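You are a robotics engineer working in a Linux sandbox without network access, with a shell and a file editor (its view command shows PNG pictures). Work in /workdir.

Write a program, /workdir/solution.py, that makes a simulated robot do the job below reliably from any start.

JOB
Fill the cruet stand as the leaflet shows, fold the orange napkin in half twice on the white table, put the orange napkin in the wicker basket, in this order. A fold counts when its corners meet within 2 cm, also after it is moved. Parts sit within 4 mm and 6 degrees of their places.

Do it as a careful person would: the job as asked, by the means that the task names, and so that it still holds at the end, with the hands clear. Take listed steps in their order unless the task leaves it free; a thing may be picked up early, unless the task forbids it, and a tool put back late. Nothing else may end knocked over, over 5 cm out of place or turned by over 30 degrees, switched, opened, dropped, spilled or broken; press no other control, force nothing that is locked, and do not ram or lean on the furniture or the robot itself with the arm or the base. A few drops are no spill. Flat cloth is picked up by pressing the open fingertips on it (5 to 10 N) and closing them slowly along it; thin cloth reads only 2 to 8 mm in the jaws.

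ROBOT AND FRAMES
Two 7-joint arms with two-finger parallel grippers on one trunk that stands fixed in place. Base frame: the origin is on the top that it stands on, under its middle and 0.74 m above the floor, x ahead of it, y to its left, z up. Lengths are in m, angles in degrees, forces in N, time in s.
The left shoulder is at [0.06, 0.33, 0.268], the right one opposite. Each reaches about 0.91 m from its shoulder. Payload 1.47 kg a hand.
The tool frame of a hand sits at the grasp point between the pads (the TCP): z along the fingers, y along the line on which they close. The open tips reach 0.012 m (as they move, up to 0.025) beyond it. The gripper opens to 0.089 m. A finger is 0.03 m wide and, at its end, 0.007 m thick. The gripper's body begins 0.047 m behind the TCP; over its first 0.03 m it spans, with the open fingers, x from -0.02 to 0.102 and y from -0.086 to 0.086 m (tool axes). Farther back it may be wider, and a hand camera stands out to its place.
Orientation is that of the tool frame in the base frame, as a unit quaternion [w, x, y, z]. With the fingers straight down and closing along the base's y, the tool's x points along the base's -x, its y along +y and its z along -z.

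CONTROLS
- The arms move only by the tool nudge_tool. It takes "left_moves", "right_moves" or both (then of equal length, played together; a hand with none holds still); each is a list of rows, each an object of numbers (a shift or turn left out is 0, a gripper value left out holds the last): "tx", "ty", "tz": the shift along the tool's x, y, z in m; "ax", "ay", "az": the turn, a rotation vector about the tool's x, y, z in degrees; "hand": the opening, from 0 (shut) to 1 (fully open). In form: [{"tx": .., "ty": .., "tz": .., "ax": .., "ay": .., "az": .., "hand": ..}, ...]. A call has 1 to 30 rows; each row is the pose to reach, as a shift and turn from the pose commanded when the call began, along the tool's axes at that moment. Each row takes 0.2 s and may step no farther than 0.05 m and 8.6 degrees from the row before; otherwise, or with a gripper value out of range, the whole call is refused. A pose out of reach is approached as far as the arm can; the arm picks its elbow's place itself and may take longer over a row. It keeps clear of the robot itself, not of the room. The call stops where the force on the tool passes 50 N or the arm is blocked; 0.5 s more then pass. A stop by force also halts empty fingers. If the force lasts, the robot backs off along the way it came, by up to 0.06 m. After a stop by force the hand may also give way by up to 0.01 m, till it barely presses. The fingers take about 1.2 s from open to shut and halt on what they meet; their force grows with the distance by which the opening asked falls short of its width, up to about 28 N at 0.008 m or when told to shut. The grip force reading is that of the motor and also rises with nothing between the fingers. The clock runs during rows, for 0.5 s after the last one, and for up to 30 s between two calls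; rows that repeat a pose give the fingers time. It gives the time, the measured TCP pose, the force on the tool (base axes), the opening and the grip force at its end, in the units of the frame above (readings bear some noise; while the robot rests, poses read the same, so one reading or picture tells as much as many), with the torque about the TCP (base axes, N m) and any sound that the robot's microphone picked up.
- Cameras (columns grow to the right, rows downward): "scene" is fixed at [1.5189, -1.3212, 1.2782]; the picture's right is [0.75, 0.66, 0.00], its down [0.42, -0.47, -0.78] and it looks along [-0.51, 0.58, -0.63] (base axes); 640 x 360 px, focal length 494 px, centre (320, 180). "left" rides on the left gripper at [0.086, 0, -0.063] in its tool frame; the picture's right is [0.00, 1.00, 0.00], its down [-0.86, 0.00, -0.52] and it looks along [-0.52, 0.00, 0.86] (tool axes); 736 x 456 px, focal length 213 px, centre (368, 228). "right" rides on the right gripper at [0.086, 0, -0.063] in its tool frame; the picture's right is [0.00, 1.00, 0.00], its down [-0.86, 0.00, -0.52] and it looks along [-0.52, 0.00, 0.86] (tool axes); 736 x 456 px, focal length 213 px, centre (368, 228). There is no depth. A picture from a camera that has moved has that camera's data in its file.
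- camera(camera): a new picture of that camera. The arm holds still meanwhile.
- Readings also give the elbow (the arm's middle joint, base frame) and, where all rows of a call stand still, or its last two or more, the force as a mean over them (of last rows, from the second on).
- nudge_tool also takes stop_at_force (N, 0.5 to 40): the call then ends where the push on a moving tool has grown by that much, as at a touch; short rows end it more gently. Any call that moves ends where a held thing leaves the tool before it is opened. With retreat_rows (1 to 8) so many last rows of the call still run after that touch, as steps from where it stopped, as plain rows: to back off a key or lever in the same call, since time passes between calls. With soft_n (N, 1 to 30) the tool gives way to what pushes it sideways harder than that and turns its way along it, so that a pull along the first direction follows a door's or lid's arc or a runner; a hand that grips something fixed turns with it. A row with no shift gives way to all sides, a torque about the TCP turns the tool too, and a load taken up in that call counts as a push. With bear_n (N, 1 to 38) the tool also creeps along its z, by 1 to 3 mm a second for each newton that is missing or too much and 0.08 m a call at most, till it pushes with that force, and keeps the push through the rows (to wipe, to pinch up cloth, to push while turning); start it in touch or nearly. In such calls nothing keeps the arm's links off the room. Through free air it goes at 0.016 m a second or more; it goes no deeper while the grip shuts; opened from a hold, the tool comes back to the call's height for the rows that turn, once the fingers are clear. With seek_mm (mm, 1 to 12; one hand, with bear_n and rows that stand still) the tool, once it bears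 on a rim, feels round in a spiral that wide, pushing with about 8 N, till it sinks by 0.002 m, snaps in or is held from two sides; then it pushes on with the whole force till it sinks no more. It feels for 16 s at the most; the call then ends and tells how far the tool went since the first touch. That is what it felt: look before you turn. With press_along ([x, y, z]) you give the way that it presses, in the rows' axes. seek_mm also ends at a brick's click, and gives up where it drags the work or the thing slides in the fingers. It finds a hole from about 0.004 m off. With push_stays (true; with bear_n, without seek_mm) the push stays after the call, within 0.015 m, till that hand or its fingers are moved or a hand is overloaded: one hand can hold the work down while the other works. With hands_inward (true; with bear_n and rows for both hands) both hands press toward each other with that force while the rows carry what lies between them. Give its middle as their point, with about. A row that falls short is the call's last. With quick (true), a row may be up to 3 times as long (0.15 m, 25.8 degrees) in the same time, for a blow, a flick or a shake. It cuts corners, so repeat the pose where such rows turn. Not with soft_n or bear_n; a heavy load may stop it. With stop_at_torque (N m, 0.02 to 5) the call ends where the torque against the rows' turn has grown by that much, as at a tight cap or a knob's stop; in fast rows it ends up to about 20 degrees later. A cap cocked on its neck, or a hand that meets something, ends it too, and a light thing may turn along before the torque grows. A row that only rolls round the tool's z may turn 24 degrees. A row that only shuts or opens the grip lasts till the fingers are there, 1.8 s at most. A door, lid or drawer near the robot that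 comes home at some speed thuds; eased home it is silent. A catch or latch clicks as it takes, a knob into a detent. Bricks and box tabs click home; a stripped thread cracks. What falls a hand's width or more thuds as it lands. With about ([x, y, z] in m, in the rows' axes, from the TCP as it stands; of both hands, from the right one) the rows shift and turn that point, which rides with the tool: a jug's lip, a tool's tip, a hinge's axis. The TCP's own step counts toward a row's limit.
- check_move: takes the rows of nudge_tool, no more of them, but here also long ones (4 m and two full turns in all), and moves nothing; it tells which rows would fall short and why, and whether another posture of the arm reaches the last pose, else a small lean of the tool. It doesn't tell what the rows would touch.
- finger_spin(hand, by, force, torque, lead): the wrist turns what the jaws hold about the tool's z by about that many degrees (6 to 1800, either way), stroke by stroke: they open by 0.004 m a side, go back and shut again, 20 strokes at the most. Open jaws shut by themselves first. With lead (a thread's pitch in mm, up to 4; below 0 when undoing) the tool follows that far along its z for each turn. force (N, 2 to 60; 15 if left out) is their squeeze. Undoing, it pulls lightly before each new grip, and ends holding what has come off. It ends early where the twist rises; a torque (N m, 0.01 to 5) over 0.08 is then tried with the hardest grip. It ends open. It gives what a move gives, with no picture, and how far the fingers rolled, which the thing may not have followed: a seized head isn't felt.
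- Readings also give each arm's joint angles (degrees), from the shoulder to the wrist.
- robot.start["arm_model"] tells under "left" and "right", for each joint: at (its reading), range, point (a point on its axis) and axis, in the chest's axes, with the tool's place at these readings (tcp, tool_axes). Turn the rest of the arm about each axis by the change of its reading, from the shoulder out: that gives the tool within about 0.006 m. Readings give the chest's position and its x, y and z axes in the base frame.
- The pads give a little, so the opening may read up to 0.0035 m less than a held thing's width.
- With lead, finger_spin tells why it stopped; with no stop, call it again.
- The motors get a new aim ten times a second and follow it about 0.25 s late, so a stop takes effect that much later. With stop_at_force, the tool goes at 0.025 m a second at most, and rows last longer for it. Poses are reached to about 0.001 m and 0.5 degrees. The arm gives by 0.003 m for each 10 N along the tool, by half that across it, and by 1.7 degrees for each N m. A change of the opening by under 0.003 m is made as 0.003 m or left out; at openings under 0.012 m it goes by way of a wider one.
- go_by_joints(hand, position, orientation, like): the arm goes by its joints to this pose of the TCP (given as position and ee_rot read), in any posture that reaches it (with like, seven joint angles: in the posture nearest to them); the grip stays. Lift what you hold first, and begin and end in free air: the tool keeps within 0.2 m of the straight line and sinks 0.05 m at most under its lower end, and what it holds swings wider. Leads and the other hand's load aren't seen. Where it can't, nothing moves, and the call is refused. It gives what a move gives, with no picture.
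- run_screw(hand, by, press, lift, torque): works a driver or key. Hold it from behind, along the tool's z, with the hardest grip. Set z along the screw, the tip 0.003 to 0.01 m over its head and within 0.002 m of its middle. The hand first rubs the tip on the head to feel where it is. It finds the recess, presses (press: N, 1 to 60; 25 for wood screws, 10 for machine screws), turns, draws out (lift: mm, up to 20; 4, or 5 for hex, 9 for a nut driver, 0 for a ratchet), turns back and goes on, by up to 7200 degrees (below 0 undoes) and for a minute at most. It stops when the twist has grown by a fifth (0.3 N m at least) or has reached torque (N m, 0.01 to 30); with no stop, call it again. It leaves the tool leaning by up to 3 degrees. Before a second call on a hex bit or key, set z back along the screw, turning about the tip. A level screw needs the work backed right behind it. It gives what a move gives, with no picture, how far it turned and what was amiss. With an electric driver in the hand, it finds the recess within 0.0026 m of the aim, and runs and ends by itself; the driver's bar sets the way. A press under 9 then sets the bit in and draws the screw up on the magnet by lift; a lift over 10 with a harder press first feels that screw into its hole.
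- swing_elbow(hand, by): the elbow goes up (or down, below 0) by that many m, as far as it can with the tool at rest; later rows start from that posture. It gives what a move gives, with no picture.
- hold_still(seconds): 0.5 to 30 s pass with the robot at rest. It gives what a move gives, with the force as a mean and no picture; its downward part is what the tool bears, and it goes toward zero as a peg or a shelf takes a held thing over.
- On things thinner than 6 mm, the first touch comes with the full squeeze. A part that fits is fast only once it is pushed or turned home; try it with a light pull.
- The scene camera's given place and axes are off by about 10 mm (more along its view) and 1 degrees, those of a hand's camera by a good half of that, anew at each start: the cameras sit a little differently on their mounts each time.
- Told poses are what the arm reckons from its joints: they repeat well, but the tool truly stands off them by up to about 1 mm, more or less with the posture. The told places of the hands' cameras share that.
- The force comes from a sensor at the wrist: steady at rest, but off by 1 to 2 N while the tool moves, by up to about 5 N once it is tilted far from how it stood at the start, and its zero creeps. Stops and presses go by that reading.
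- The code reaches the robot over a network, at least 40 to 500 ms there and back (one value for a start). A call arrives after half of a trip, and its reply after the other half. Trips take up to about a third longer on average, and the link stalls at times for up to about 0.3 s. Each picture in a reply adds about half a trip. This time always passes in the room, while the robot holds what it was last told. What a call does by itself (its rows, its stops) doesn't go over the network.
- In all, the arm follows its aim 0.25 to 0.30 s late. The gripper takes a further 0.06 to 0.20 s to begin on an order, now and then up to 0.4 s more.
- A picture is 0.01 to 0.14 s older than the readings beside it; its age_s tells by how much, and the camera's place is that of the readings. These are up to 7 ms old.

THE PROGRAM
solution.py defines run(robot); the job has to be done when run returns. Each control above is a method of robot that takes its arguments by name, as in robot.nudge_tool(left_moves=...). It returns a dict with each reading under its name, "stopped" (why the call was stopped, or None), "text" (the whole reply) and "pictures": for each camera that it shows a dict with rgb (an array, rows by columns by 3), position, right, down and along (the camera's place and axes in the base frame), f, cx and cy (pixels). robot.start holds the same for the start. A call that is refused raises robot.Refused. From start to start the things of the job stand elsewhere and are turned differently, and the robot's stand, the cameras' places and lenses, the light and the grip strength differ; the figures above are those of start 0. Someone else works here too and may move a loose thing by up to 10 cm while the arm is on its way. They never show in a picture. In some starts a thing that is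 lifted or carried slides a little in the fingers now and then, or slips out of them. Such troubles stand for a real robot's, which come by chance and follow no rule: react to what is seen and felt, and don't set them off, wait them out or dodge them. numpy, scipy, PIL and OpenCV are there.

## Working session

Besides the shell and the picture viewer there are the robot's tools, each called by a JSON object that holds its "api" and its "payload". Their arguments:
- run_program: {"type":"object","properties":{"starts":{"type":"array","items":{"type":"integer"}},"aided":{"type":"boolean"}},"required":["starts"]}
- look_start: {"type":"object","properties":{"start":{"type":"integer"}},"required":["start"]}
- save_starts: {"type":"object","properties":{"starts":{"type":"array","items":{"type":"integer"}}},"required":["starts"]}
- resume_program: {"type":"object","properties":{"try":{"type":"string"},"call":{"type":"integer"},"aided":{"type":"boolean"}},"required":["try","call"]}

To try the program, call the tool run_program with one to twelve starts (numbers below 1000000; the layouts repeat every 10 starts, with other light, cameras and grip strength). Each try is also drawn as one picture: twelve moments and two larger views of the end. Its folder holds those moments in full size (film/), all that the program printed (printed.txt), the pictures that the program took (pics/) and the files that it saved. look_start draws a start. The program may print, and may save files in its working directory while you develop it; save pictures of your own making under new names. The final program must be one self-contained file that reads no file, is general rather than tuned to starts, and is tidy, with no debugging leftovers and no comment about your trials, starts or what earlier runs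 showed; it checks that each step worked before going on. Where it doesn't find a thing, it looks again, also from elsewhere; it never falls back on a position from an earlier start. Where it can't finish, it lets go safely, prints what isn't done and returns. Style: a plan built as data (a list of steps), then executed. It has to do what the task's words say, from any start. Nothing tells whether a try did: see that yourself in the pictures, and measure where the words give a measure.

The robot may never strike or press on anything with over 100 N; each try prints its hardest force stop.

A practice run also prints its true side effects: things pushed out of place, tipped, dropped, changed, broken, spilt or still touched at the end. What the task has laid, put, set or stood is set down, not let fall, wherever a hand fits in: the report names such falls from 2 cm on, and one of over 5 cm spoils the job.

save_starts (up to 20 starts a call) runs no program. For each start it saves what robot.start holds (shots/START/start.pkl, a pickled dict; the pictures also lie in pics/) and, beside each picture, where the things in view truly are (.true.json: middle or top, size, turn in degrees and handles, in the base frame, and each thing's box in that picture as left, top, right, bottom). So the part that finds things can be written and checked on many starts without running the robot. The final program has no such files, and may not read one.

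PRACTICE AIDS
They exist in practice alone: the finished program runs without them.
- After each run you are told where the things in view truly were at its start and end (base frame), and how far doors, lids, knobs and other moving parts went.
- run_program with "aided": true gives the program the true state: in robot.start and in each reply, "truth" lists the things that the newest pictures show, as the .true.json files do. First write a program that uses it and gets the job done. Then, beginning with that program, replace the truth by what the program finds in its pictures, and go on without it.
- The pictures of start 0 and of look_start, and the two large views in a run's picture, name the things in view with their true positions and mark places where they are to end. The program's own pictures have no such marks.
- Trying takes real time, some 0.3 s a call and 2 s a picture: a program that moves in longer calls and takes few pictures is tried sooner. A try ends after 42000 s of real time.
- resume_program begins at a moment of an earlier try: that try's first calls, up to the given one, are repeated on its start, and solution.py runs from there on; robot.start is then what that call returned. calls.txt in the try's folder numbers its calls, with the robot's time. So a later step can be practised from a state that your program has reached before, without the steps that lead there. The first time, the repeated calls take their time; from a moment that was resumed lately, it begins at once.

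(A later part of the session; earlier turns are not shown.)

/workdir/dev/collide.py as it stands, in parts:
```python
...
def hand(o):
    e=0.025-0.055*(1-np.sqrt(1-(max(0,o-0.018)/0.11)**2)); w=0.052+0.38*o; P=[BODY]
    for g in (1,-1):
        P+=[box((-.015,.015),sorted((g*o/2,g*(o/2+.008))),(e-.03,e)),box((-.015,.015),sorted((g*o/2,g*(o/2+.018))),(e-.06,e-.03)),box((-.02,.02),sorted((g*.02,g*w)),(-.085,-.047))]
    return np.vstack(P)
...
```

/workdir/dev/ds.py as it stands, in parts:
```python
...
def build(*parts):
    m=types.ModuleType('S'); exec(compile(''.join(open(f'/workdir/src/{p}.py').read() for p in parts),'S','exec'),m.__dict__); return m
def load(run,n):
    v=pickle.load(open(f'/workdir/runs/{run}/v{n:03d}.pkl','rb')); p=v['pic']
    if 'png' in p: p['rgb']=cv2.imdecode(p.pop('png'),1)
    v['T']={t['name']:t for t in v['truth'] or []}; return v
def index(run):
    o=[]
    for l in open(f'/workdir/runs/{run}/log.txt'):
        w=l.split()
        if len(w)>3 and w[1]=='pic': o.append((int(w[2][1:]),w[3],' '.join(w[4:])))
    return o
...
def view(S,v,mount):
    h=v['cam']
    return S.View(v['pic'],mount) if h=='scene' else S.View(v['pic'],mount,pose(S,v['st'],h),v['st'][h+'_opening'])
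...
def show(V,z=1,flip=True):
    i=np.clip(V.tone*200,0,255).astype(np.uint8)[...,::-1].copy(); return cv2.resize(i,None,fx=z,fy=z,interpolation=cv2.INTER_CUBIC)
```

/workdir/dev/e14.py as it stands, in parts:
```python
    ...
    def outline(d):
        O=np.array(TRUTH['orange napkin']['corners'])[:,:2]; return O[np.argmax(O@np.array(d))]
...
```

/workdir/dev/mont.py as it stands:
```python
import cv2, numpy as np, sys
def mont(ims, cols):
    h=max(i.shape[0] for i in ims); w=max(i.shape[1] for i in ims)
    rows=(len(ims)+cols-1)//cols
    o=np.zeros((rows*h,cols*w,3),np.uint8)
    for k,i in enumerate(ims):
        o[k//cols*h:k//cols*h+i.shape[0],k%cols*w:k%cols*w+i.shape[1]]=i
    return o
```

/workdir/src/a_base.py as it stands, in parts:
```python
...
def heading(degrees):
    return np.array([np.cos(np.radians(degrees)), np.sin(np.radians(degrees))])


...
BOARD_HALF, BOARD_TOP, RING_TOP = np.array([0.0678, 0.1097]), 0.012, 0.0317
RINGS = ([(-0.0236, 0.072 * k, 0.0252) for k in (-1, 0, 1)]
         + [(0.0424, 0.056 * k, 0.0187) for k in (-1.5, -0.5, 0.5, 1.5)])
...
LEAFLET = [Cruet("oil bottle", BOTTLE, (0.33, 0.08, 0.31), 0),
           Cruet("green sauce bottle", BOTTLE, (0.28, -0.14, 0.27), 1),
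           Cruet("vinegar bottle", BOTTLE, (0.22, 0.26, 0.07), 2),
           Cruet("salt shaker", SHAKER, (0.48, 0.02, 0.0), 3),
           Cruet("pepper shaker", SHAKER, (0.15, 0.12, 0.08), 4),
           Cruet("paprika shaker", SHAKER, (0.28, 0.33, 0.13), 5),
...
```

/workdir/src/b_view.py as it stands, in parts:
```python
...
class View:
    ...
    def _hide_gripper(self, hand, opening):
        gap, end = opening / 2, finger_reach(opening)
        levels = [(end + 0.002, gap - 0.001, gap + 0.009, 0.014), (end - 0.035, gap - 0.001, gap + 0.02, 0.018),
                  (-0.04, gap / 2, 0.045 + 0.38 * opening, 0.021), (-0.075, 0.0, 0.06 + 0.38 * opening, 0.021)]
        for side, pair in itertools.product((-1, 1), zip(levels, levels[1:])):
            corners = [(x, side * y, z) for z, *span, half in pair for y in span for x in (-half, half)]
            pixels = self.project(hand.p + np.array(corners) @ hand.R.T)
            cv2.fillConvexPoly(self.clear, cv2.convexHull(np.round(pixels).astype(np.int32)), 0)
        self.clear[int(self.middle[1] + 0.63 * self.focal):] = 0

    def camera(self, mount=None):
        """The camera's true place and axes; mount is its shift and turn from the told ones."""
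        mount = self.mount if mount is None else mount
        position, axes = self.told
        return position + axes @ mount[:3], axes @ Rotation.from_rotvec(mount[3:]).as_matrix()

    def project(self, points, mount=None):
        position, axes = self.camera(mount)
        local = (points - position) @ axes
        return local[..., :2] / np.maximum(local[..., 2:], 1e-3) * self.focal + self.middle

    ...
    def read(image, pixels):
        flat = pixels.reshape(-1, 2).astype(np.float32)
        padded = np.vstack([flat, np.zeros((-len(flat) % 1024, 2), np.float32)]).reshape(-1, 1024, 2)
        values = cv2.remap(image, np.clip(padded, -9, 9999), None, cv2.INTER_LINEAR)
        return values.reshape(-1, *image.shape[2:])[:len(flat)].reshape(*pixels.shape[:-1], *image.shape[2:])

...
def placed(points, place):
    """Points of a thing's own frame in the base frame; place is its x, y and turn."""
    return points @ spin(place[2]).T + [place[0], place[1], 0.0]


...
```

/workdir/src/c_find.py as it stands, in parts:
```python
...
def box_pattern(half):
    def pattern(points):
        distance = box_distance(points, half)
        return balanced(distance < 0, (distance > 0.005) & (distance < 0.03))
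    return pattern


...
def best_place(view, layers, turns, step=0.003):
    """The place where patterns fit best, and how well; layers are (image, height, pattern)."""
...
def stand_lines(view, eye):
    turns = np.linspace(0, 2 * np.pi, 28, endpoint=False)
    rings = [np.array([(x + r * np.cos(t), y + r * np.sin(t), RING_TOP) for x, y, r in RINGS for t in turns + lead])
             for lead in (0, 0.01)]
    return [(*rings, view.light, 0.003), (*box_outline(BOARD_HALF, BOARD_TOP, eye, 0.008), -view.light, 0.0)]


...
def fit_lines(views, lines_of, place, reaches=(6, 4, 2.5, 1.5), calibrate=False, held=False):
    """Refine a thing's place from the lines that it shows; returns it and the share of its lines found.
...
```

```bash
cd /workdir; cat dev/ds.py; ls runs/029_start13 | head -30; ls runs | tail -20
```

```text
import sys,glob,pickle,types; sys.path.insert(0,'/workdir/dev')
import numpy as np, cv2
from mont import mont
def build(*parts):
    m=types.ModuleType('S'); exec(compile(''.join(open(f'/workdir/src/{p}.py').read() for p in parts),'S','exec'),m.__dict__); return m
def load(run,n):
    v=pickle.load(open(f'/workdir/runs/{run}/v{n:03d}.pkl','rb')); p=v['pic']
    if 'png' in p: p['rgb']=cv2.imdecode(p.pop('png'),1)
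    v['T']={t['name']:t for t in v['truth'] or []}; return v
def index(run):
    o=[]
    for l in open(f'/workdir/runs/{run}/log.txt'):
        w=l.split()
        if len(w)>3 and w[1]=='pic': o.append((int(w[2][1:]),w[3],' '.join(w[4:])))
    return o
def pose(S,st,h):
    w,x,y,z=st[h+'_ee_rot']; return S.Pose(np.array(st[h+'_position']),S.Rotation.from_quat([x,y,z,w]).as_matrix())
def view(S,v,mount):
    h=v['cam']
    return S.View(v['pic'],mount) if h=='scene' else S.View(v['pic'],mount,pose(S,v['st'],h),v['st'][h+'_opening'])
def start(s): return pickle.load(open(f'/workdir/shots/{s}/start.pkl','rb'))
def start_views(S,s,mounts=None):
    st=start(s); return {c:view(S,{'pic':st['pictures'][c],'cam':c,'st':st},(mounts or {}).get(c,np.zeros(6))) for c in ('left','scene','right')}
def truth(s):
    import json; d={}
    for c in ['scene','left','right']:
        for t in json.load(open(f'/workdir/shots/{s}/pics/000_{c}.true.json'))['things']: d[t['name']]=t
    return d
def show(V,z=1,flip=True):
    i=np.clip(V.tone*200,0,255).astype(np.uint8)[...,::-1].copy(); return cv2.resize(i,None,fx=z,fy=z,interpolation=cv2.INTER_CUBIC)
calls.txt
film
film.png
log.txt
pics
printed.txt
solution.py
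v000.pkl
v001.pkl
v002.pkl
v003.pkl
v004.pkl
v005.pkl
v006.pkl
v007.pkl
v008.pkl
v009.pkl
v010.pkl
v011.pkl
v012.pkl
v013.pkl
v014.pkl
v015.pkl
v016.pkl
v017.pkl
v018.pkl
028_start2
028_start22
028_start3
028_start4
028_start5
028_start7
028_start8
028_start9
029_start0
029_start1
029_start12
029_start13
029_start2
029_start3
029_start4
029_start5
029_start6
029_start7
029_start8
029_start9
```

```bash
cd /workdir; cat dev/mont.py; cat runs/029_start13/log.txt | cut -c1-200 | head -70; cat > dev/t6.py <<'E'
from ds import *
S=build('a_base','b_view','c_find')
run='029_start13'
ims=[]
for n,c,t in index(run):
    if c=='left' and n<9:
        v=load(run,n); V=view(S,v,np.zeros(6))
        brown = (V.light < 0.55) & (V.warmth > 0.06)
        layers = [(brown, S.BOARD_TOP, S.box_pattern(S.BOARD_HALF)), (3 * V.light, S.RING_TOP, S.ring_pattern)]
        place, score = S.best_place(V, layers, range(-180, 180, 5))
        p2, share = S.fit_lines([V], S.stand_lines, place, (3, 2, 1.5))
        print(n,t,place,score,p2,share, [ (t['centre'],t['yaw']) for k,t in v['T'].items() if 'cruet stand' in k])
        ims.append(show(V))
cv2.imwrite('/workdir/view/a.png',np.vstack([np.hstack(ims[:2]),np.hstack(ims[2:4])]))
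E
cd dev; python t6.py
```

```text
import cv2, numpy as np, sys
def mont(ims, cols):
    h=max(i.shape[0] for i in ims); w=max(i.shape[1] for i in ims)
    rows=(len(ims)+cols-1)//cols
    o=np.zeros((rows*h,cols*w,3),np.uint8)
    for k,i in enumerate(ims):
        o[k//cols*h:k//cols*h+i.shape[0],k%cols*w:k%cols*w+i.shape[1]]=i
    return o
1 0.9 calibrate   L1 [0.3593, 0.2915, 0.3603] F[0.1, 0.0, 0.0] M[-0.01, 0.0, -0.01] o0.0887 g0.0 J[79.9, -55.0, -40.1, 122.7, -32.5, 102.4, -133.5] R1 [0.3842, -0.0762, 0.3601] F[0.0, -0.1, -0.1] M[0.
2 2.2 calibrate   R3 [0.5004, -0.0764, 0.3601] F[0.2, 0.0, -0.3] M[-0.01, 0.02, 0.0] o0.0887 g0.1 J[34.9, 6.5, -5.5, 87.4, 0.7, 86.2, -150.6]  
3 pic v000 left calibrate/search
4 6.8 calibrate/park/glide   L12 [0.4304, 0.382, 0.3322] F[0.4, -0.1, 0.4] M[0.03, 0.03, 0.01] o0.0887 g0.1 J[58.3, -35.7, -48.6, 118.5, -26.0, 87.4, -72.9]  
5 10.0 calibrate/park/glide   L12 [0.4995, 0.4699, 0.3046] F[0.1, -0.5, -0.2] M[0.07, 0.01, -0.01] o0.0887 g0.1 J[46.0, -7.3, -60.3, 108.0, -6.5, 75.8, -12.3]  
6 14.0 calibrate/_calibrate/glide   R16 [0.461, 0.0425, 0.2384] F[0.7, 0.1, 0.1] M[-0.02, 0.11, 0.03] o0.0887 g0.1 J[39.6, 5.9, -2.0, 112.6, 20.8, 51.0, -64.1]  
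7 pic v001 right calibrate/_calibrate
8 18.3 calibrate/_calibrate/glide   R16 [0.4824, 0.0509, 0.2387] F[0.1, -0.1, -0.2] M[0.0, 0.0, 0.01] o0.0887 g0.1 J[52.4, 8.9, -6.1, 109.3, -17.9, 49.2, 56.8]  
9 pic v002 right calibrate/_calibrate
10 22.6 calibrate/_calibrate/glide   R16 [0.4613, 0.03, 0.2391] F[0.0, -0.4, -0.1] M[0.08, -0.02, 0.01] o0.0887 g0.1 J[61.4, 26.3, -17.8, 80.7, -6.6, 87.9, 135.4]  
11 pic v003 right calibrate/_calibrate
12 28.2 calibrate/park/glide   R16 [0.4997, -0.3002, 0.3048] F[-0.1, -0.2, -0.4] M[0.01, 0.0, 0.0] o0.0887 g0.0 J[38.6, -8.8, -32.2, 112.2, -4.9, 75.5, 7.9]  
13 32.1 calibrate/_calibrate/glide   L16 [0.4457, 0.1711, 0.2357] F[0.0, -0.3, 0.2] M[0.03, -0.04, 0.0] o0.0887 g0.0 J[43.6, -11.0, -19.9, 126.8, -4.3, 63.4, 115.8]  
14 pic v004 left calibrate/_calibrate
15 36.4 calibrate/_calibrate/glide   L16 [0.4259, 0.2026, 0.2349] F[0.0, 0.1, 0.0] M[-0.01, 0.0, 0.0] o0.0887 g0.1 J[54.5, -19.2, -32.2, 132.2, -11.0, 64.4, 28.7]  
16 pic v005 left calibrate/_calibrate
17 40.7 calibrate/_calibrate/glide   L16 [0.4663, 0.2102, 0.2389] F[0.1, 0.3, 0.0] M[-0.04, 0.0, 0.0] o0.0887 g0.0 J[77.1, -27.1, -62.7, 129.7, -5.8, 58.3, -71.1]  
18 42.2 calibrate/_calibrate/glide/raise_elbow swing {'hand': 'left', 'by': 0.15} L0 [0.4665, 0.2101, 0.2386] F[0.1, 0.4, -0.3] M[-0.05, 0.01, -0.01] o0.0887 g0.0 J[43.3, -13.5, -33.8, 129.6, 14.0, 59
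19 pic v006 left calibrate/_calibrate
20 pic v007 left calibrate/_calibrate/search
21 pic v008 scene calibrate/_calibrate/search
22 49.5 calibrate/_calibrate/glide   L12 [0.4548, 0.1826, 0.2367] F[0.2, 0.3, 0.0] M[-0.03, 0.02, -0.01] o0.0887 g0.2 J[32.8, -11.8, -16.0, 128.7, 7.4, 60.2, 13.4]  
23 52.8 calibrate/_calibrate/glide   L12 [0.4436, 0.1555, 0.235] F[0.2, 0.7, 0.4] M[-0.11, 0.02, 0.0] o0.0887 g0.1 J[25.2, -9.4, -0.7, 126.0, -0.2, 63.3, 114.7]  
24 pic v009 left calibrate/_calibrate
25 57.1 calibrate/_calibrate/glide   L16 [0.4235, 0.1854, 0.2352] F[0.3, 0.2, -0.1] M[-0.02, 0.04, 0.0] o0.0887 g0.1 J[34.7, -15.5, -12.1, 131.5, -3.3, 63.7, 24.3]  
26 pic v010 left calibrate/_calibrate
27 61.4 calibrate/_calibrate/glide   L16 [0.4637, 0.1936, 0.2382] F[0.1, 0.3, 0.0] M[-0.02, 0.01, -0.01] o0.0887 g0.0 J[47.9, -14.6, -35.7, 130.6, 12.6, 57.2, -83.5]  
28 pic v011 left calibrate/_calibrate
29 pic v012 left calibrate/_calibrate/search
30 pic v013 scene calibrate/_calibrate/search
31 68.7 calibrate/_calibrate/glide   L12 [0.454, 0.1747, 0.237] F[0.1, 0.2, -0.1] M[-0.02, 0.01, -0.01] o0.0887 g0.1 J[36.0, -12.0, -17.9, 128.8, 6.6, 59.6, 15.3]  
32 71.9 calibrate/_calibrate/glide   L12 [0.4427, 0.1553, 0.2345] F[0.1, 0.2, -0.1] M[-0.02, 0.03, 0.0] o0.0887 g0.1 J[27.8, -9.4, -3.1, 126.0, -0.5, 63.5, 114.8]  
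33 pic v014 left calibrate/_calibrate
34 76.1 calibrate/_calibrate/glide   L16 [0.4229, 0.1858, 0.2357] F[0.3, 0.2, 0.1] M[-0.02, 0.03, -0.02] o0.0887 g0.1 J[37.5, -15.8, -14.4, 131.5, -4.6, 64.0, 25.6]  
35 pic v015 left calibrate/_calibrate
36 80.4 calibrate/_calibrate/glide   L16 [0.4645, 0.1943, 0.2385] F[0.2, 0.3, 0.0] M[-0.02, 0.02, -0.02] o0.0887 g0.1 J[51.3, -15.1, -39.2, 130.4, 12.1, 57.2, -83.5]  
37 pic v016 left calibrate/_calibrate
38 pic v017 left calibrate/_calibrate/search
39 pic v018 scene calibrate/_calibrate/search
## TROUBLE calibrate the left camera does not show the stand's rings clearly
## mounts {'scene': [0.0, 0.0, 0.0, 0.0, 0.0, 0.0], 'left': [0.0, 0.0, 0.0, 0.0, 0.0, 0.0], 'right': [-3.2, -1.6, -6.0, 0.1, 0.8, 2.1]} [0.46344189 0.0354402  0.34838566] (-3,-17)
0 calibrate/search [0.461 0.051 0.   ] 1.3946303 [0.46099031 0.0510943  0.83607896] 0.822463768115942 [([0.466, 0.052, 0.082], 91.0)]
4 calibrate/_calibrate [0.473 0.054 0.   ] 1.3194995 [0.47353755 0.05198536 0.59206689] 0.5362318840579711 [([0.466, 0.052, 0.082], 91.0)]
5 calibrate/_calibrate [0.476 0.042 0.   ] 1.2897565 [0.4746424  0.04227931 0.08190918] 0.30434782608695654 [([0.466, 0.052, 0.082], 91.0)]
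6 calibrate/_calibrate [0.464 0.039 0.   ] 1.189642 [ 0.46450715  0.0399879  -0.0902502 ] 0.2753623188405797 [([0.466, 0.052, 0.082], 91.0)]
7 calibrate/_calibrate/search [0.464 0.039 0.   ] 1.2029934 [0.4649642  0.03954741 0.06765257] 0.2898550724637681 [([0.466, 0.052, 0.082], 91.0)]
```

```bash
cd /workdir; for s in 0 1 3 5 7 9; do echo == $s; grep -E '^## (pick|stand|[a-z]{3,5} +(rim|pick|leave|carry))' runs/029_start$s/log.txt | sed 's/## //; s/ bottle//; s/ shaker//; s/ holder//; s/ sauce//' | tr '\n' ';' | sed 's/;pick/\npick/g'; echo; done; grep -E 'pepper/_seat|let_go' runs/029_start1/log.txt | cut -c1-210 | sed 's/put_in_stand://; s/J\[.*\]//' | (head -12; echo ...; tail -8)
```

```text
== 0
pick oil (0,-1) 0.004000095692573593;stand (0,-2) -0.7 held (1,5) 1
pick green (1,-1) 0.004000279763677398;stand (-1,-2) -0.8 held (1,2) 1
pick vinegar (0,-1) 0.004000743839572272;stand (-1,-2) -0.8 held (2,2) 1
pick salt (0,-1) 0.004002626171464545;stand (0,-1) -0.6 held (-4,-1) 0
pick pepper (0,-1) 0.004000227612714881;stand (-2,-1) -0.2 held (2,2) 0;peppe rim x1
pick paprika (0,-1) 0.004000635865777742;stand (-1,-1) -0.3 held (0,2) 0
pick toothpick (-1,-1) 0.004001082335671738;stand (-1,-1) -0.9 held (0,3) 0;tooth rim x2;
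== 1
pick oil (1,-1) 0.004005573266334905;stand (1,0) -0.6 held (-1,2) 1
pick green (0,-1) 0.004002136864481694;stand (0,0) -0.7 held (0,0) 0
pick vinegar (0,0) 0.004000108491186605;stand (0,0) -0.6 held (1,1) 0
pick salt (0,0) 0.003999997753708201;stand (1,1) -0.8 held (-3,0) 0
pick pepper (1,-1) 0.004000069791379717;stand (-8,-2) -1.2 held (0,2) 0;peppe rim x9;
== 3
pick oil (0,-1) 0.003999849746623486;stand (0,0) -0.7 held (0,-1) 0
pick green (1,-1) 0.003999701142265182;stand (0,0) -0.6 held (0,0) 0
pick vinegar (0,-1) 0.004000963169076067;stand (0,0) -0.7 held (2,1) 1;vineg rim x2
pick salt (0,0) 0.00400109172566516;stand (0,1) -0.7 held (1,0) 0
pick pepper (0,0) 0.004002012029641477;stand (-2,-1) -0.6 held (2,3) 0;peppe rim x1
pick paprika (0,0) 0.004000549942575066;stand (-3,-2) -0.0 held (-1,2) 1;papri rim x2
pick toothpick (-2,0) 0.004000491014483473;stand (-3,-2) 0.2 held (5,2) 0;
== 5
pick oil (-1,-1) 0.004000410575884079;stand (0,-1) -0.2 held (1,1) 0
pick green (0,0) 0.004009154864299175;stand (0,-1) -0.3 held (0,0) 0
pick vinegar (0,-1) 0.0040016936334506675;stand (-1,-1) -0.3 held (0,-1) 0
pick salt (0,-1) 0.004000002569426853;stand (0,-1) -0.0 held (-1,0) 0
pick pepper (0,-1) 0.004003907605575073;stand (0,-1) -0.1 held (0,0) 0
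pick paprika (2,0) 0.003999955239437932;stand (0,-1) 0.0 held (-1,1) 0
pick toothpick (-1,0) 0.004000007647783769;stand (0,-1) 0.1 held (1,0) 0;tooth rim x2;
== 7
pick oil (1,1) 0.004001216055803335;stand (1,0) -0.2 held (-3,-1) 0
pick green (2,5) 0.003999991567901619;green carry: stopped in row 1 (right hand): the held thing left the tool; the commanded pose is now the measured one
pick green (1,-1) 0.004005230994775067;stand (0,0) -0.3 held (-1,0) 0;green rim x9;
== 9
pick oil (0,-1) 0.004001555547441282;stand (0,0) -0.1 held (-4,-1) 0
pick green (0,-1) 0.004000955316641674;stand (0,0) -0.2 held (-1,0) 0
pick vinegar (0,0) 0.00399962928722779;stand (1,0) -0.2 held (0,0) 0;vineg rim x1
pick salt (1,0) 0.004000003110708878;stand (0,0) 0.1 held (-1,0) 0
pick pepper (1,0) 0.004000270913858153;stand (-6,-2) -1.1 held (-1,1) 0;peppe rim x9;
109 199.8 pepper/_seat   R3 [0.5167, -0.0752, 0.1022] F[0.2, 0.2, -0.7] M[-0.04, 0.04, 0.0] o0.0318 g27.9   
110 201.0 pepper/_seat   R1 [0.5175, -0.0764, 0.0964] F[-0.1, 0.2, -0.9] M[-0.05, -0.01, 0.0] o0.0318 g27.9   
111 202.4 pepper/_seat  {'stop_at_force': 3} R4 [0.5176, -0.0758, 0.0908] F[0.1, 0.4, -0.3] M[-0.02, 0.0, 0.0] o0.0318 g27.8  stopped in row 2 (right ha
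112 204.1 pepper/_seat  {'bear_n': 3, 'push_stays': True} R4 [0.5178, -0.0758, 0.0908] F[-1.1, -0.5, 3.6] M[-0.11, 0.09, -0.01] o0.0318 g28.1   
113 205.1 pepper/_seat   R1 [0.5171, -0.0761, 0.0939] F[-0.2, 0.4, -0.9] M[-0.08, -0.02, -0.01] o0.0318 g27.6   
114 206.2 pepper/_seat   R1 [0.519, -0.0746, 0.0969] F[0.0, 0.2, -1.0] M[-0.03, 0.01, 0.0] o0.0318 g28.1   
115 207.7 pepper/_seat  {'stop_at_force': 3} R4 [0.5187, -0.0754, 0.0908] F[-0.3, 0.4, 0.1] M[-0.05, 0.04, 0.0] o0.0318 g27.9  stopped in row 2 (right h
116 209.3 pepper/_seat  {'bear_n': 3, 'push_stays': True} R4 [0.5191, -0.0752, 0.0908] F[-1.1, -0.5, 3.4] M[-0.04, 0.12, 0.02] o0.0318 g27.8   
117 210.4 pepper/_seat   R1 [0.5189, -0.0752, 0.0933] F[0.2, 0.1, -1.0] M[-0.02, 0.05, 0.0] o0.0318 g27.9   
118 211.4 pepper/_seat   R1 [0.52, -0.0756, 0.0983] F[0.1, 0.0, -1.1] M[-0.02, 0.02, 0.0] o0.0318 g27.8   
119 212.9 pepper/_seat  {'stop_at_force': 3} R4 [0.5198, -0.0747, 0.0908] F[-0.1, 0.2, 0.1] M[-0.06, -0.02, 0.0] o0.0318 g28.0  stopped in row 2 (right 
120 214.6 pepper/_seat  {'bear_n': 3, 'push_stays': True} R4 [0.5199, -0.075, 0.0908] F[0.6, 1.4, 1.9] M[-0.07, -0.04, 0.0] o0.0318 g27.7   
...
```

```bash
cd /workdir; tail -14 runs/029_start1/log.txt | cut -c1-260 | sed 's/put_in_stand://; s/J\[.*\]//'; cat > dev/t7.py <<'E'
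from ds import *
S=build('a_base','b_view','c_find')
run='029_start3'
ims=[]
for n,c,t in index(run):
    if '_carry' in t or '_leave' in t:
        v=load(run,n); V=view(S,v,v['mount']); 
        if any(k in t for k in ('vinegar','pepper','toothpick')): ims.append(show(V,1.5)[60:560,250:860])
cv2.imwrite('/workdir/view/a.png',mont(ims[0::2]+ims[1::2],3))
E
cd dev; python t7.py
```

```text
141 241.9 pepper/_seat   R1 [0.5193, -0.0726, 0.0936] F[-0.3, 0.2, -0.8] M[-0.04, -0.02, -0.01] o0.0318 g28.3   
142 243.0 pepper/_seat   R1 [0.5179, -0.0733, 0.097] F[-0.7, 0.2, -0.9] M[-0.03, -0.07, 0.0] o0.0318 g27.9   
143 244.4 pepper/_seat  {'stop_at_force': 3} R4 [0.5186, -0.0728, 0.0907] F[0.3, 0.0, 0.0] M[-0.04, 0.08, 0.0] o0.0318 g27.5  stopped in row 2 (right hand): the force on the tool changed by as much as w
144 246.1 pepper/_seat  {'bear_n': 3, 'push_stays': True} R4 [0.5189, -0.0727, 0.0907] F[-1.0, -0.9, 3.6] M[-0.05, 0.16, 0.02] o0.0318 g27.7   
145 247.2 pepper/_seat   R1 [0.5183, -0.0727, 0.0941] F[0.1, 0.3, -0.8] M[-0.04, 0.02, 0.0] o0.0318 g27.9   
146 248.2 pepper/_seat   R1 [0.5196, -0.073, 0.0968] F[0.0, 0.0, -1.0] M[0.0, 0.01, 0.0] o0.0318 g27.6   
147 249.7 pepper/_seat  {'stop_at_force': 3} R4 [0.5196, -0.0732, 0.0903] F[0.2, -0.1, 0.1] M[-0.02, 0.07, 0.0] o0.0318 g27.7  stopped in row 2 (right hand): the force on the tool changed by as much as 
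148 251.4 pepper/_seat  {'bear_n': 3, 'push_stays': True} R4 [0.5198, -0.0731, 0.0902] F[-0.4, -0.4, 2.2] M[-0.07, 0.1, 0.0] o0.0318 g27.9   
149 252.4 pepper/_seat   R1 [0.5192, -0.0733, 0.0939] F[0.3, 0.2, -0.8] M[-0.03, 0.05, 0.0] o0.0318 g28.0   
## TROUBLE _seat the pepper shaker does not go into its ring
## peppe rim x9
150 253.8 let_go  {'stop_at_force': 3} R6 [0.519, -0.0736, 0.0904] F[-0.3, 0.0, 0.2] M[-0.03, 0.05, 0.0] o0.0318 g27.8  stopped in row 2 (right hand): the force on the tool changed by as much as was asked; the comma
151 255.2 let_go   R1 [0.519, -0.0736, 0.0904] F[0.0, 0.1, -0.4] M[-0.02, 0.01, 0.0] o0.0522 g0.0   
152 257.0 let_go/rise   R5 [0.5183, -0.0736, 0.2045] F[0.4, 0.0, -0.6] M[-0.01, 0.06, 0.01] o0.0522 g0.0   
```

View /workdir/view/a.png

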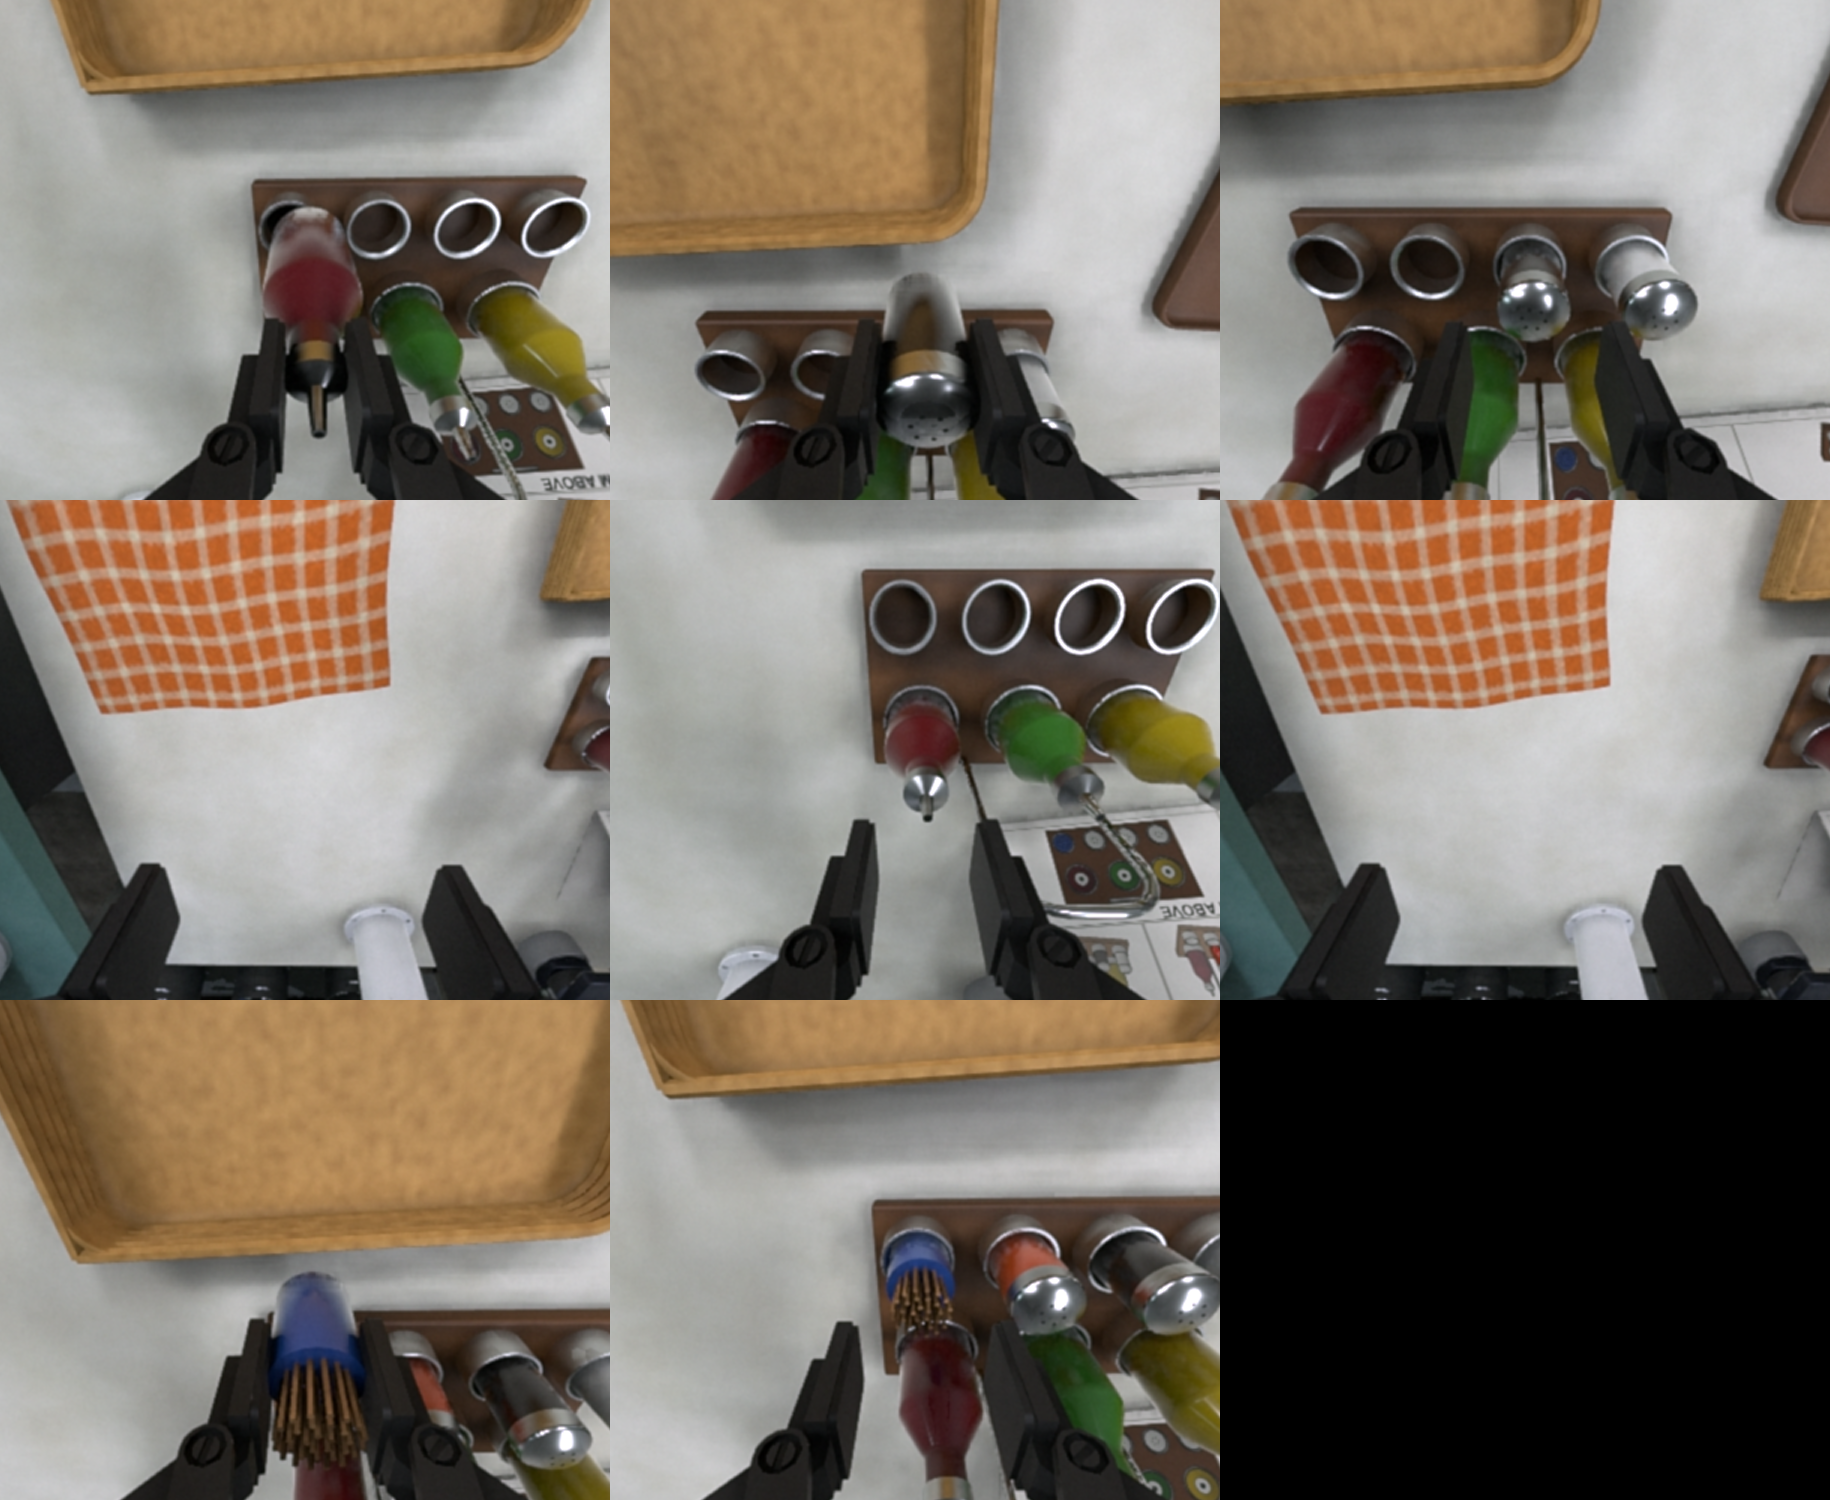

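```bash
cd /workdir; python - <<'E'
import re
p='src/b_view.py'; s=open(p).read()
s=s.replace('''            corners = [(x, side * y, z) for z, *span, half in pair for y in span for x in (-half, half)]
            pixels = self.project(hand.p + np.array(corners) @ hand.R.T)
            cv2.fillConvexPoly(self.clear, cv2.convexHull(np.round(pixels).astype(np.int32)), 0)
        self.clear[int(self.middle[1] + 0.63 * self.focal):] = 0
''','''            corners = [(x, side * y, z) for z, *span, half in pair for y in span for x in (-half, half)]
            self._hide(hand.p + np.array(corners) @ hand.R.T)
        self.clear[int(self.middle[1] + 0.63 * self.focal):] = 0

    def hide_cruet(self, kind, foot):
        levels = [(max(0.0, RING_TOP - foot[2]), kind.radius), *kind.outline[1:], (kind.height, kind.outline[-1][1])]
        for pair in zip(levels, levels[1:]):
            self._hide(foot + [(*(radius + 0.003) * heading(a), z) for z, radius in pair for a in range(0, 360, 30)])

    def _hide(self, corners):
        cv2.fillConvexPoly(self.clear, cv2.convexHull(np.round(self.project(corners)).astype(np.int32)), 0)
''')
open(p,'w').write(s)
E
cat > dev/t7.py <<'E'
from ds import *
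S=build('a_base','b_view','c_find','d_cruetfind')
import collections
R=collections.defaultdict(list)
for s in (0,1,3,4,5,6,8,9,12):
  run=f'029_start{s}'
  for n,c,t in index(run):
    if t.startswith('put_in_stand') and ('_carry' in t or '_leave' in t):
        v=load(run,n); V=view(S,v,v['mount']); T=v['T']
        st=[x for k,x in T.items() if 'cruet stand' in k and 'leaflet' not in k][0]
        name=t.split(':')[1].split('/')[0]; k=[c.name.split()[0] for c in S.LEAFLET].index(name)
        true=np.r_[st['centre'][:2],st['yaw']-90]
        for c in S.LEAFLET[:k+1]:
            x,y,_=S.RINGS[c.ring]
            foot=S.placed(np.array([x,y,S.BOARD_TOP]),true)
            if c is S.LEAFLET[k] and '_carry' in t: foot=S.placed(np.array([x+.06,y,.045]),true)
            V.hide_cruet(c.kind,foot)
        out=[]
        for f in (S.stand_lines,lambda v,e:S.stand_lines(v,e)[1:]):
            p,share=S.fit_lines([V],f,true+[0.001,-0.001,0],(3,2,1.5)); out+= [*(p-true)*[1000,1000,1],share]
        R[t.split('/')[-1],name].append(out)
np.set_printoptions(precision=1,suppress=True,linewidth=200)
for k,a in sorted(R.items(),key=lambda i:i[0][0]):
    a=np.array(a); print(k,len(a),'mean',a.mean(0),'max',np.abs(a).max(0)[[0,1,2,4,5,6]],'minshare %.2f'%a[:,3].min())
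E
cd dev; python t7.py
```

```text
('_carry', 'oil') 10 mean [ 0.2 -0.5 -0.4  0.7 -0.3 -0.4 -0.3  0.6] max [1.2 2.1 0.7 1.4 1.9 0.6] minshare 0.66
('_carry', 'green') 9 mean [-0.1 -0.5 -0.4  0.6 -0.4 -0.5 -0.2  0.7] max [0.8 1.5 0.8 1.  1.7 0.6] minshare 0.56
('_carry', 'vinegar') 9 mean [-0.5 -0.4 -0.4  0.5 -0.6 -0.2 -0.3  0.5] max [1.5 1.9 0.8 1.6 1.8 0.7] minshare 0.46
('_carry', 'salt') 9 mean [ 0.   0.  -0.3  0.3 -0.5 -0.9 -0.2  0.3] max [1.1 1.  0.7 1.9 1.9 0.7] minshare 0.27
('_carry', 'pepper') 11 mean [-0.1 -0.  -0.3  0.2 -0.3 -0.5 -0.2  0.3] max [1.1 1.6 0.8 1.8 2.3 1.4] minshare 0.11
('_carry', 'paprika') 7 mean [-0.4 -0.5 -0.2  0.1 -0.7 -0.4  0.   0.3] max [1.4 1.1 1.  1.4 1.1 1.1] minshare 0.08
('_carry', 'toothpick') 7 mean [-0.5 -0.  -0.1  0.1 -0.6  0.2 -0.   0.2] max [1.6 1.8 0.9 1.6 1.  0.8] minshare 0.04
('_leave', 'oil') 9 mean [ 0.  -0.7 -0.4  0.8  0.2 -0.5 -0.3  0.9] max [1.  2.6 0.7 0.9 2.5 0.7] minshare 0.82
('_leave', 'green') 9 mean [-0.  -0.7 -0.3  0.7  0.1 -0.9 -0.3  0.7] max [0.8 2.7 0.7 0.7 3.  0.7] minshare 0.70
('_leave', 'vinegar') 9 mean [-0.3 -0.6 -0.3  0.6 -0.1 -0.6 -0.3  0.6] max [1.5 2.6 0.7 1.4 2.6 0.7] minshare 0.59
('_leave', 'salt') 9 mean [ 0.3 -0.3 -0.4  0.5 -0.2 -0.3 -0.3  0.5] max [1.2 1.6 0.8 1.4 1.5 0.7] minshare 0.43
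('_leave', 'pepper') 7 mean [ 0.  -0.6 -0.3  0.3 -0.3 -1.2 -0.1  0.4] max [0.5 1.9 1.  0.9 2.7 0.8] minshare 0.29
('_leave', 'paprika') 7 mean [-0.2 -0.9 -0.3  0.3 -0.5 -1.2 -0.1  0.5] max [0.8 2.2 1.  1.  2.6 0.9] minshare 0.23
('_leave', 'toothpick') 7 mean [-0.6 -1.  -0.1  0.2 -0.6 -1.  -0.1  0.4] max [1.4 3.  1.2 1.4 2.8 1.1] minshare 0.12
('look_down', 'pepper') 1 mean [-1.  -1.8 -0.7  0.5 -0.9 -1.6 -0.8  0.6] max [1.  1.8 0.7 0.9 1.6 0.8] minshare 0.49
('search', 'pepper') 12 mean [-3.  -2.3 -0.3  0.4 -1.  -2.2 -0.4  0.5] max [ 8.4 10.6  3.9  6.4  9.1  2.1] minshare 0.07
('search', 'paprika') 7 mean [-1.3 -1.4 -0.2  0.4 -1.2 -1.3 -0.3  0.6] max [2.8 2.1 0.7 3.  2.1 0.8] minshare 0.37
('search', 'toothpick') 6 mean [-1.3 -1.5 -0.2  0.3 -1.2 -1.6 -0.2  0.6] max [3.  2.2 0.6 3.  2.2 0.7] minshare 0.26
```

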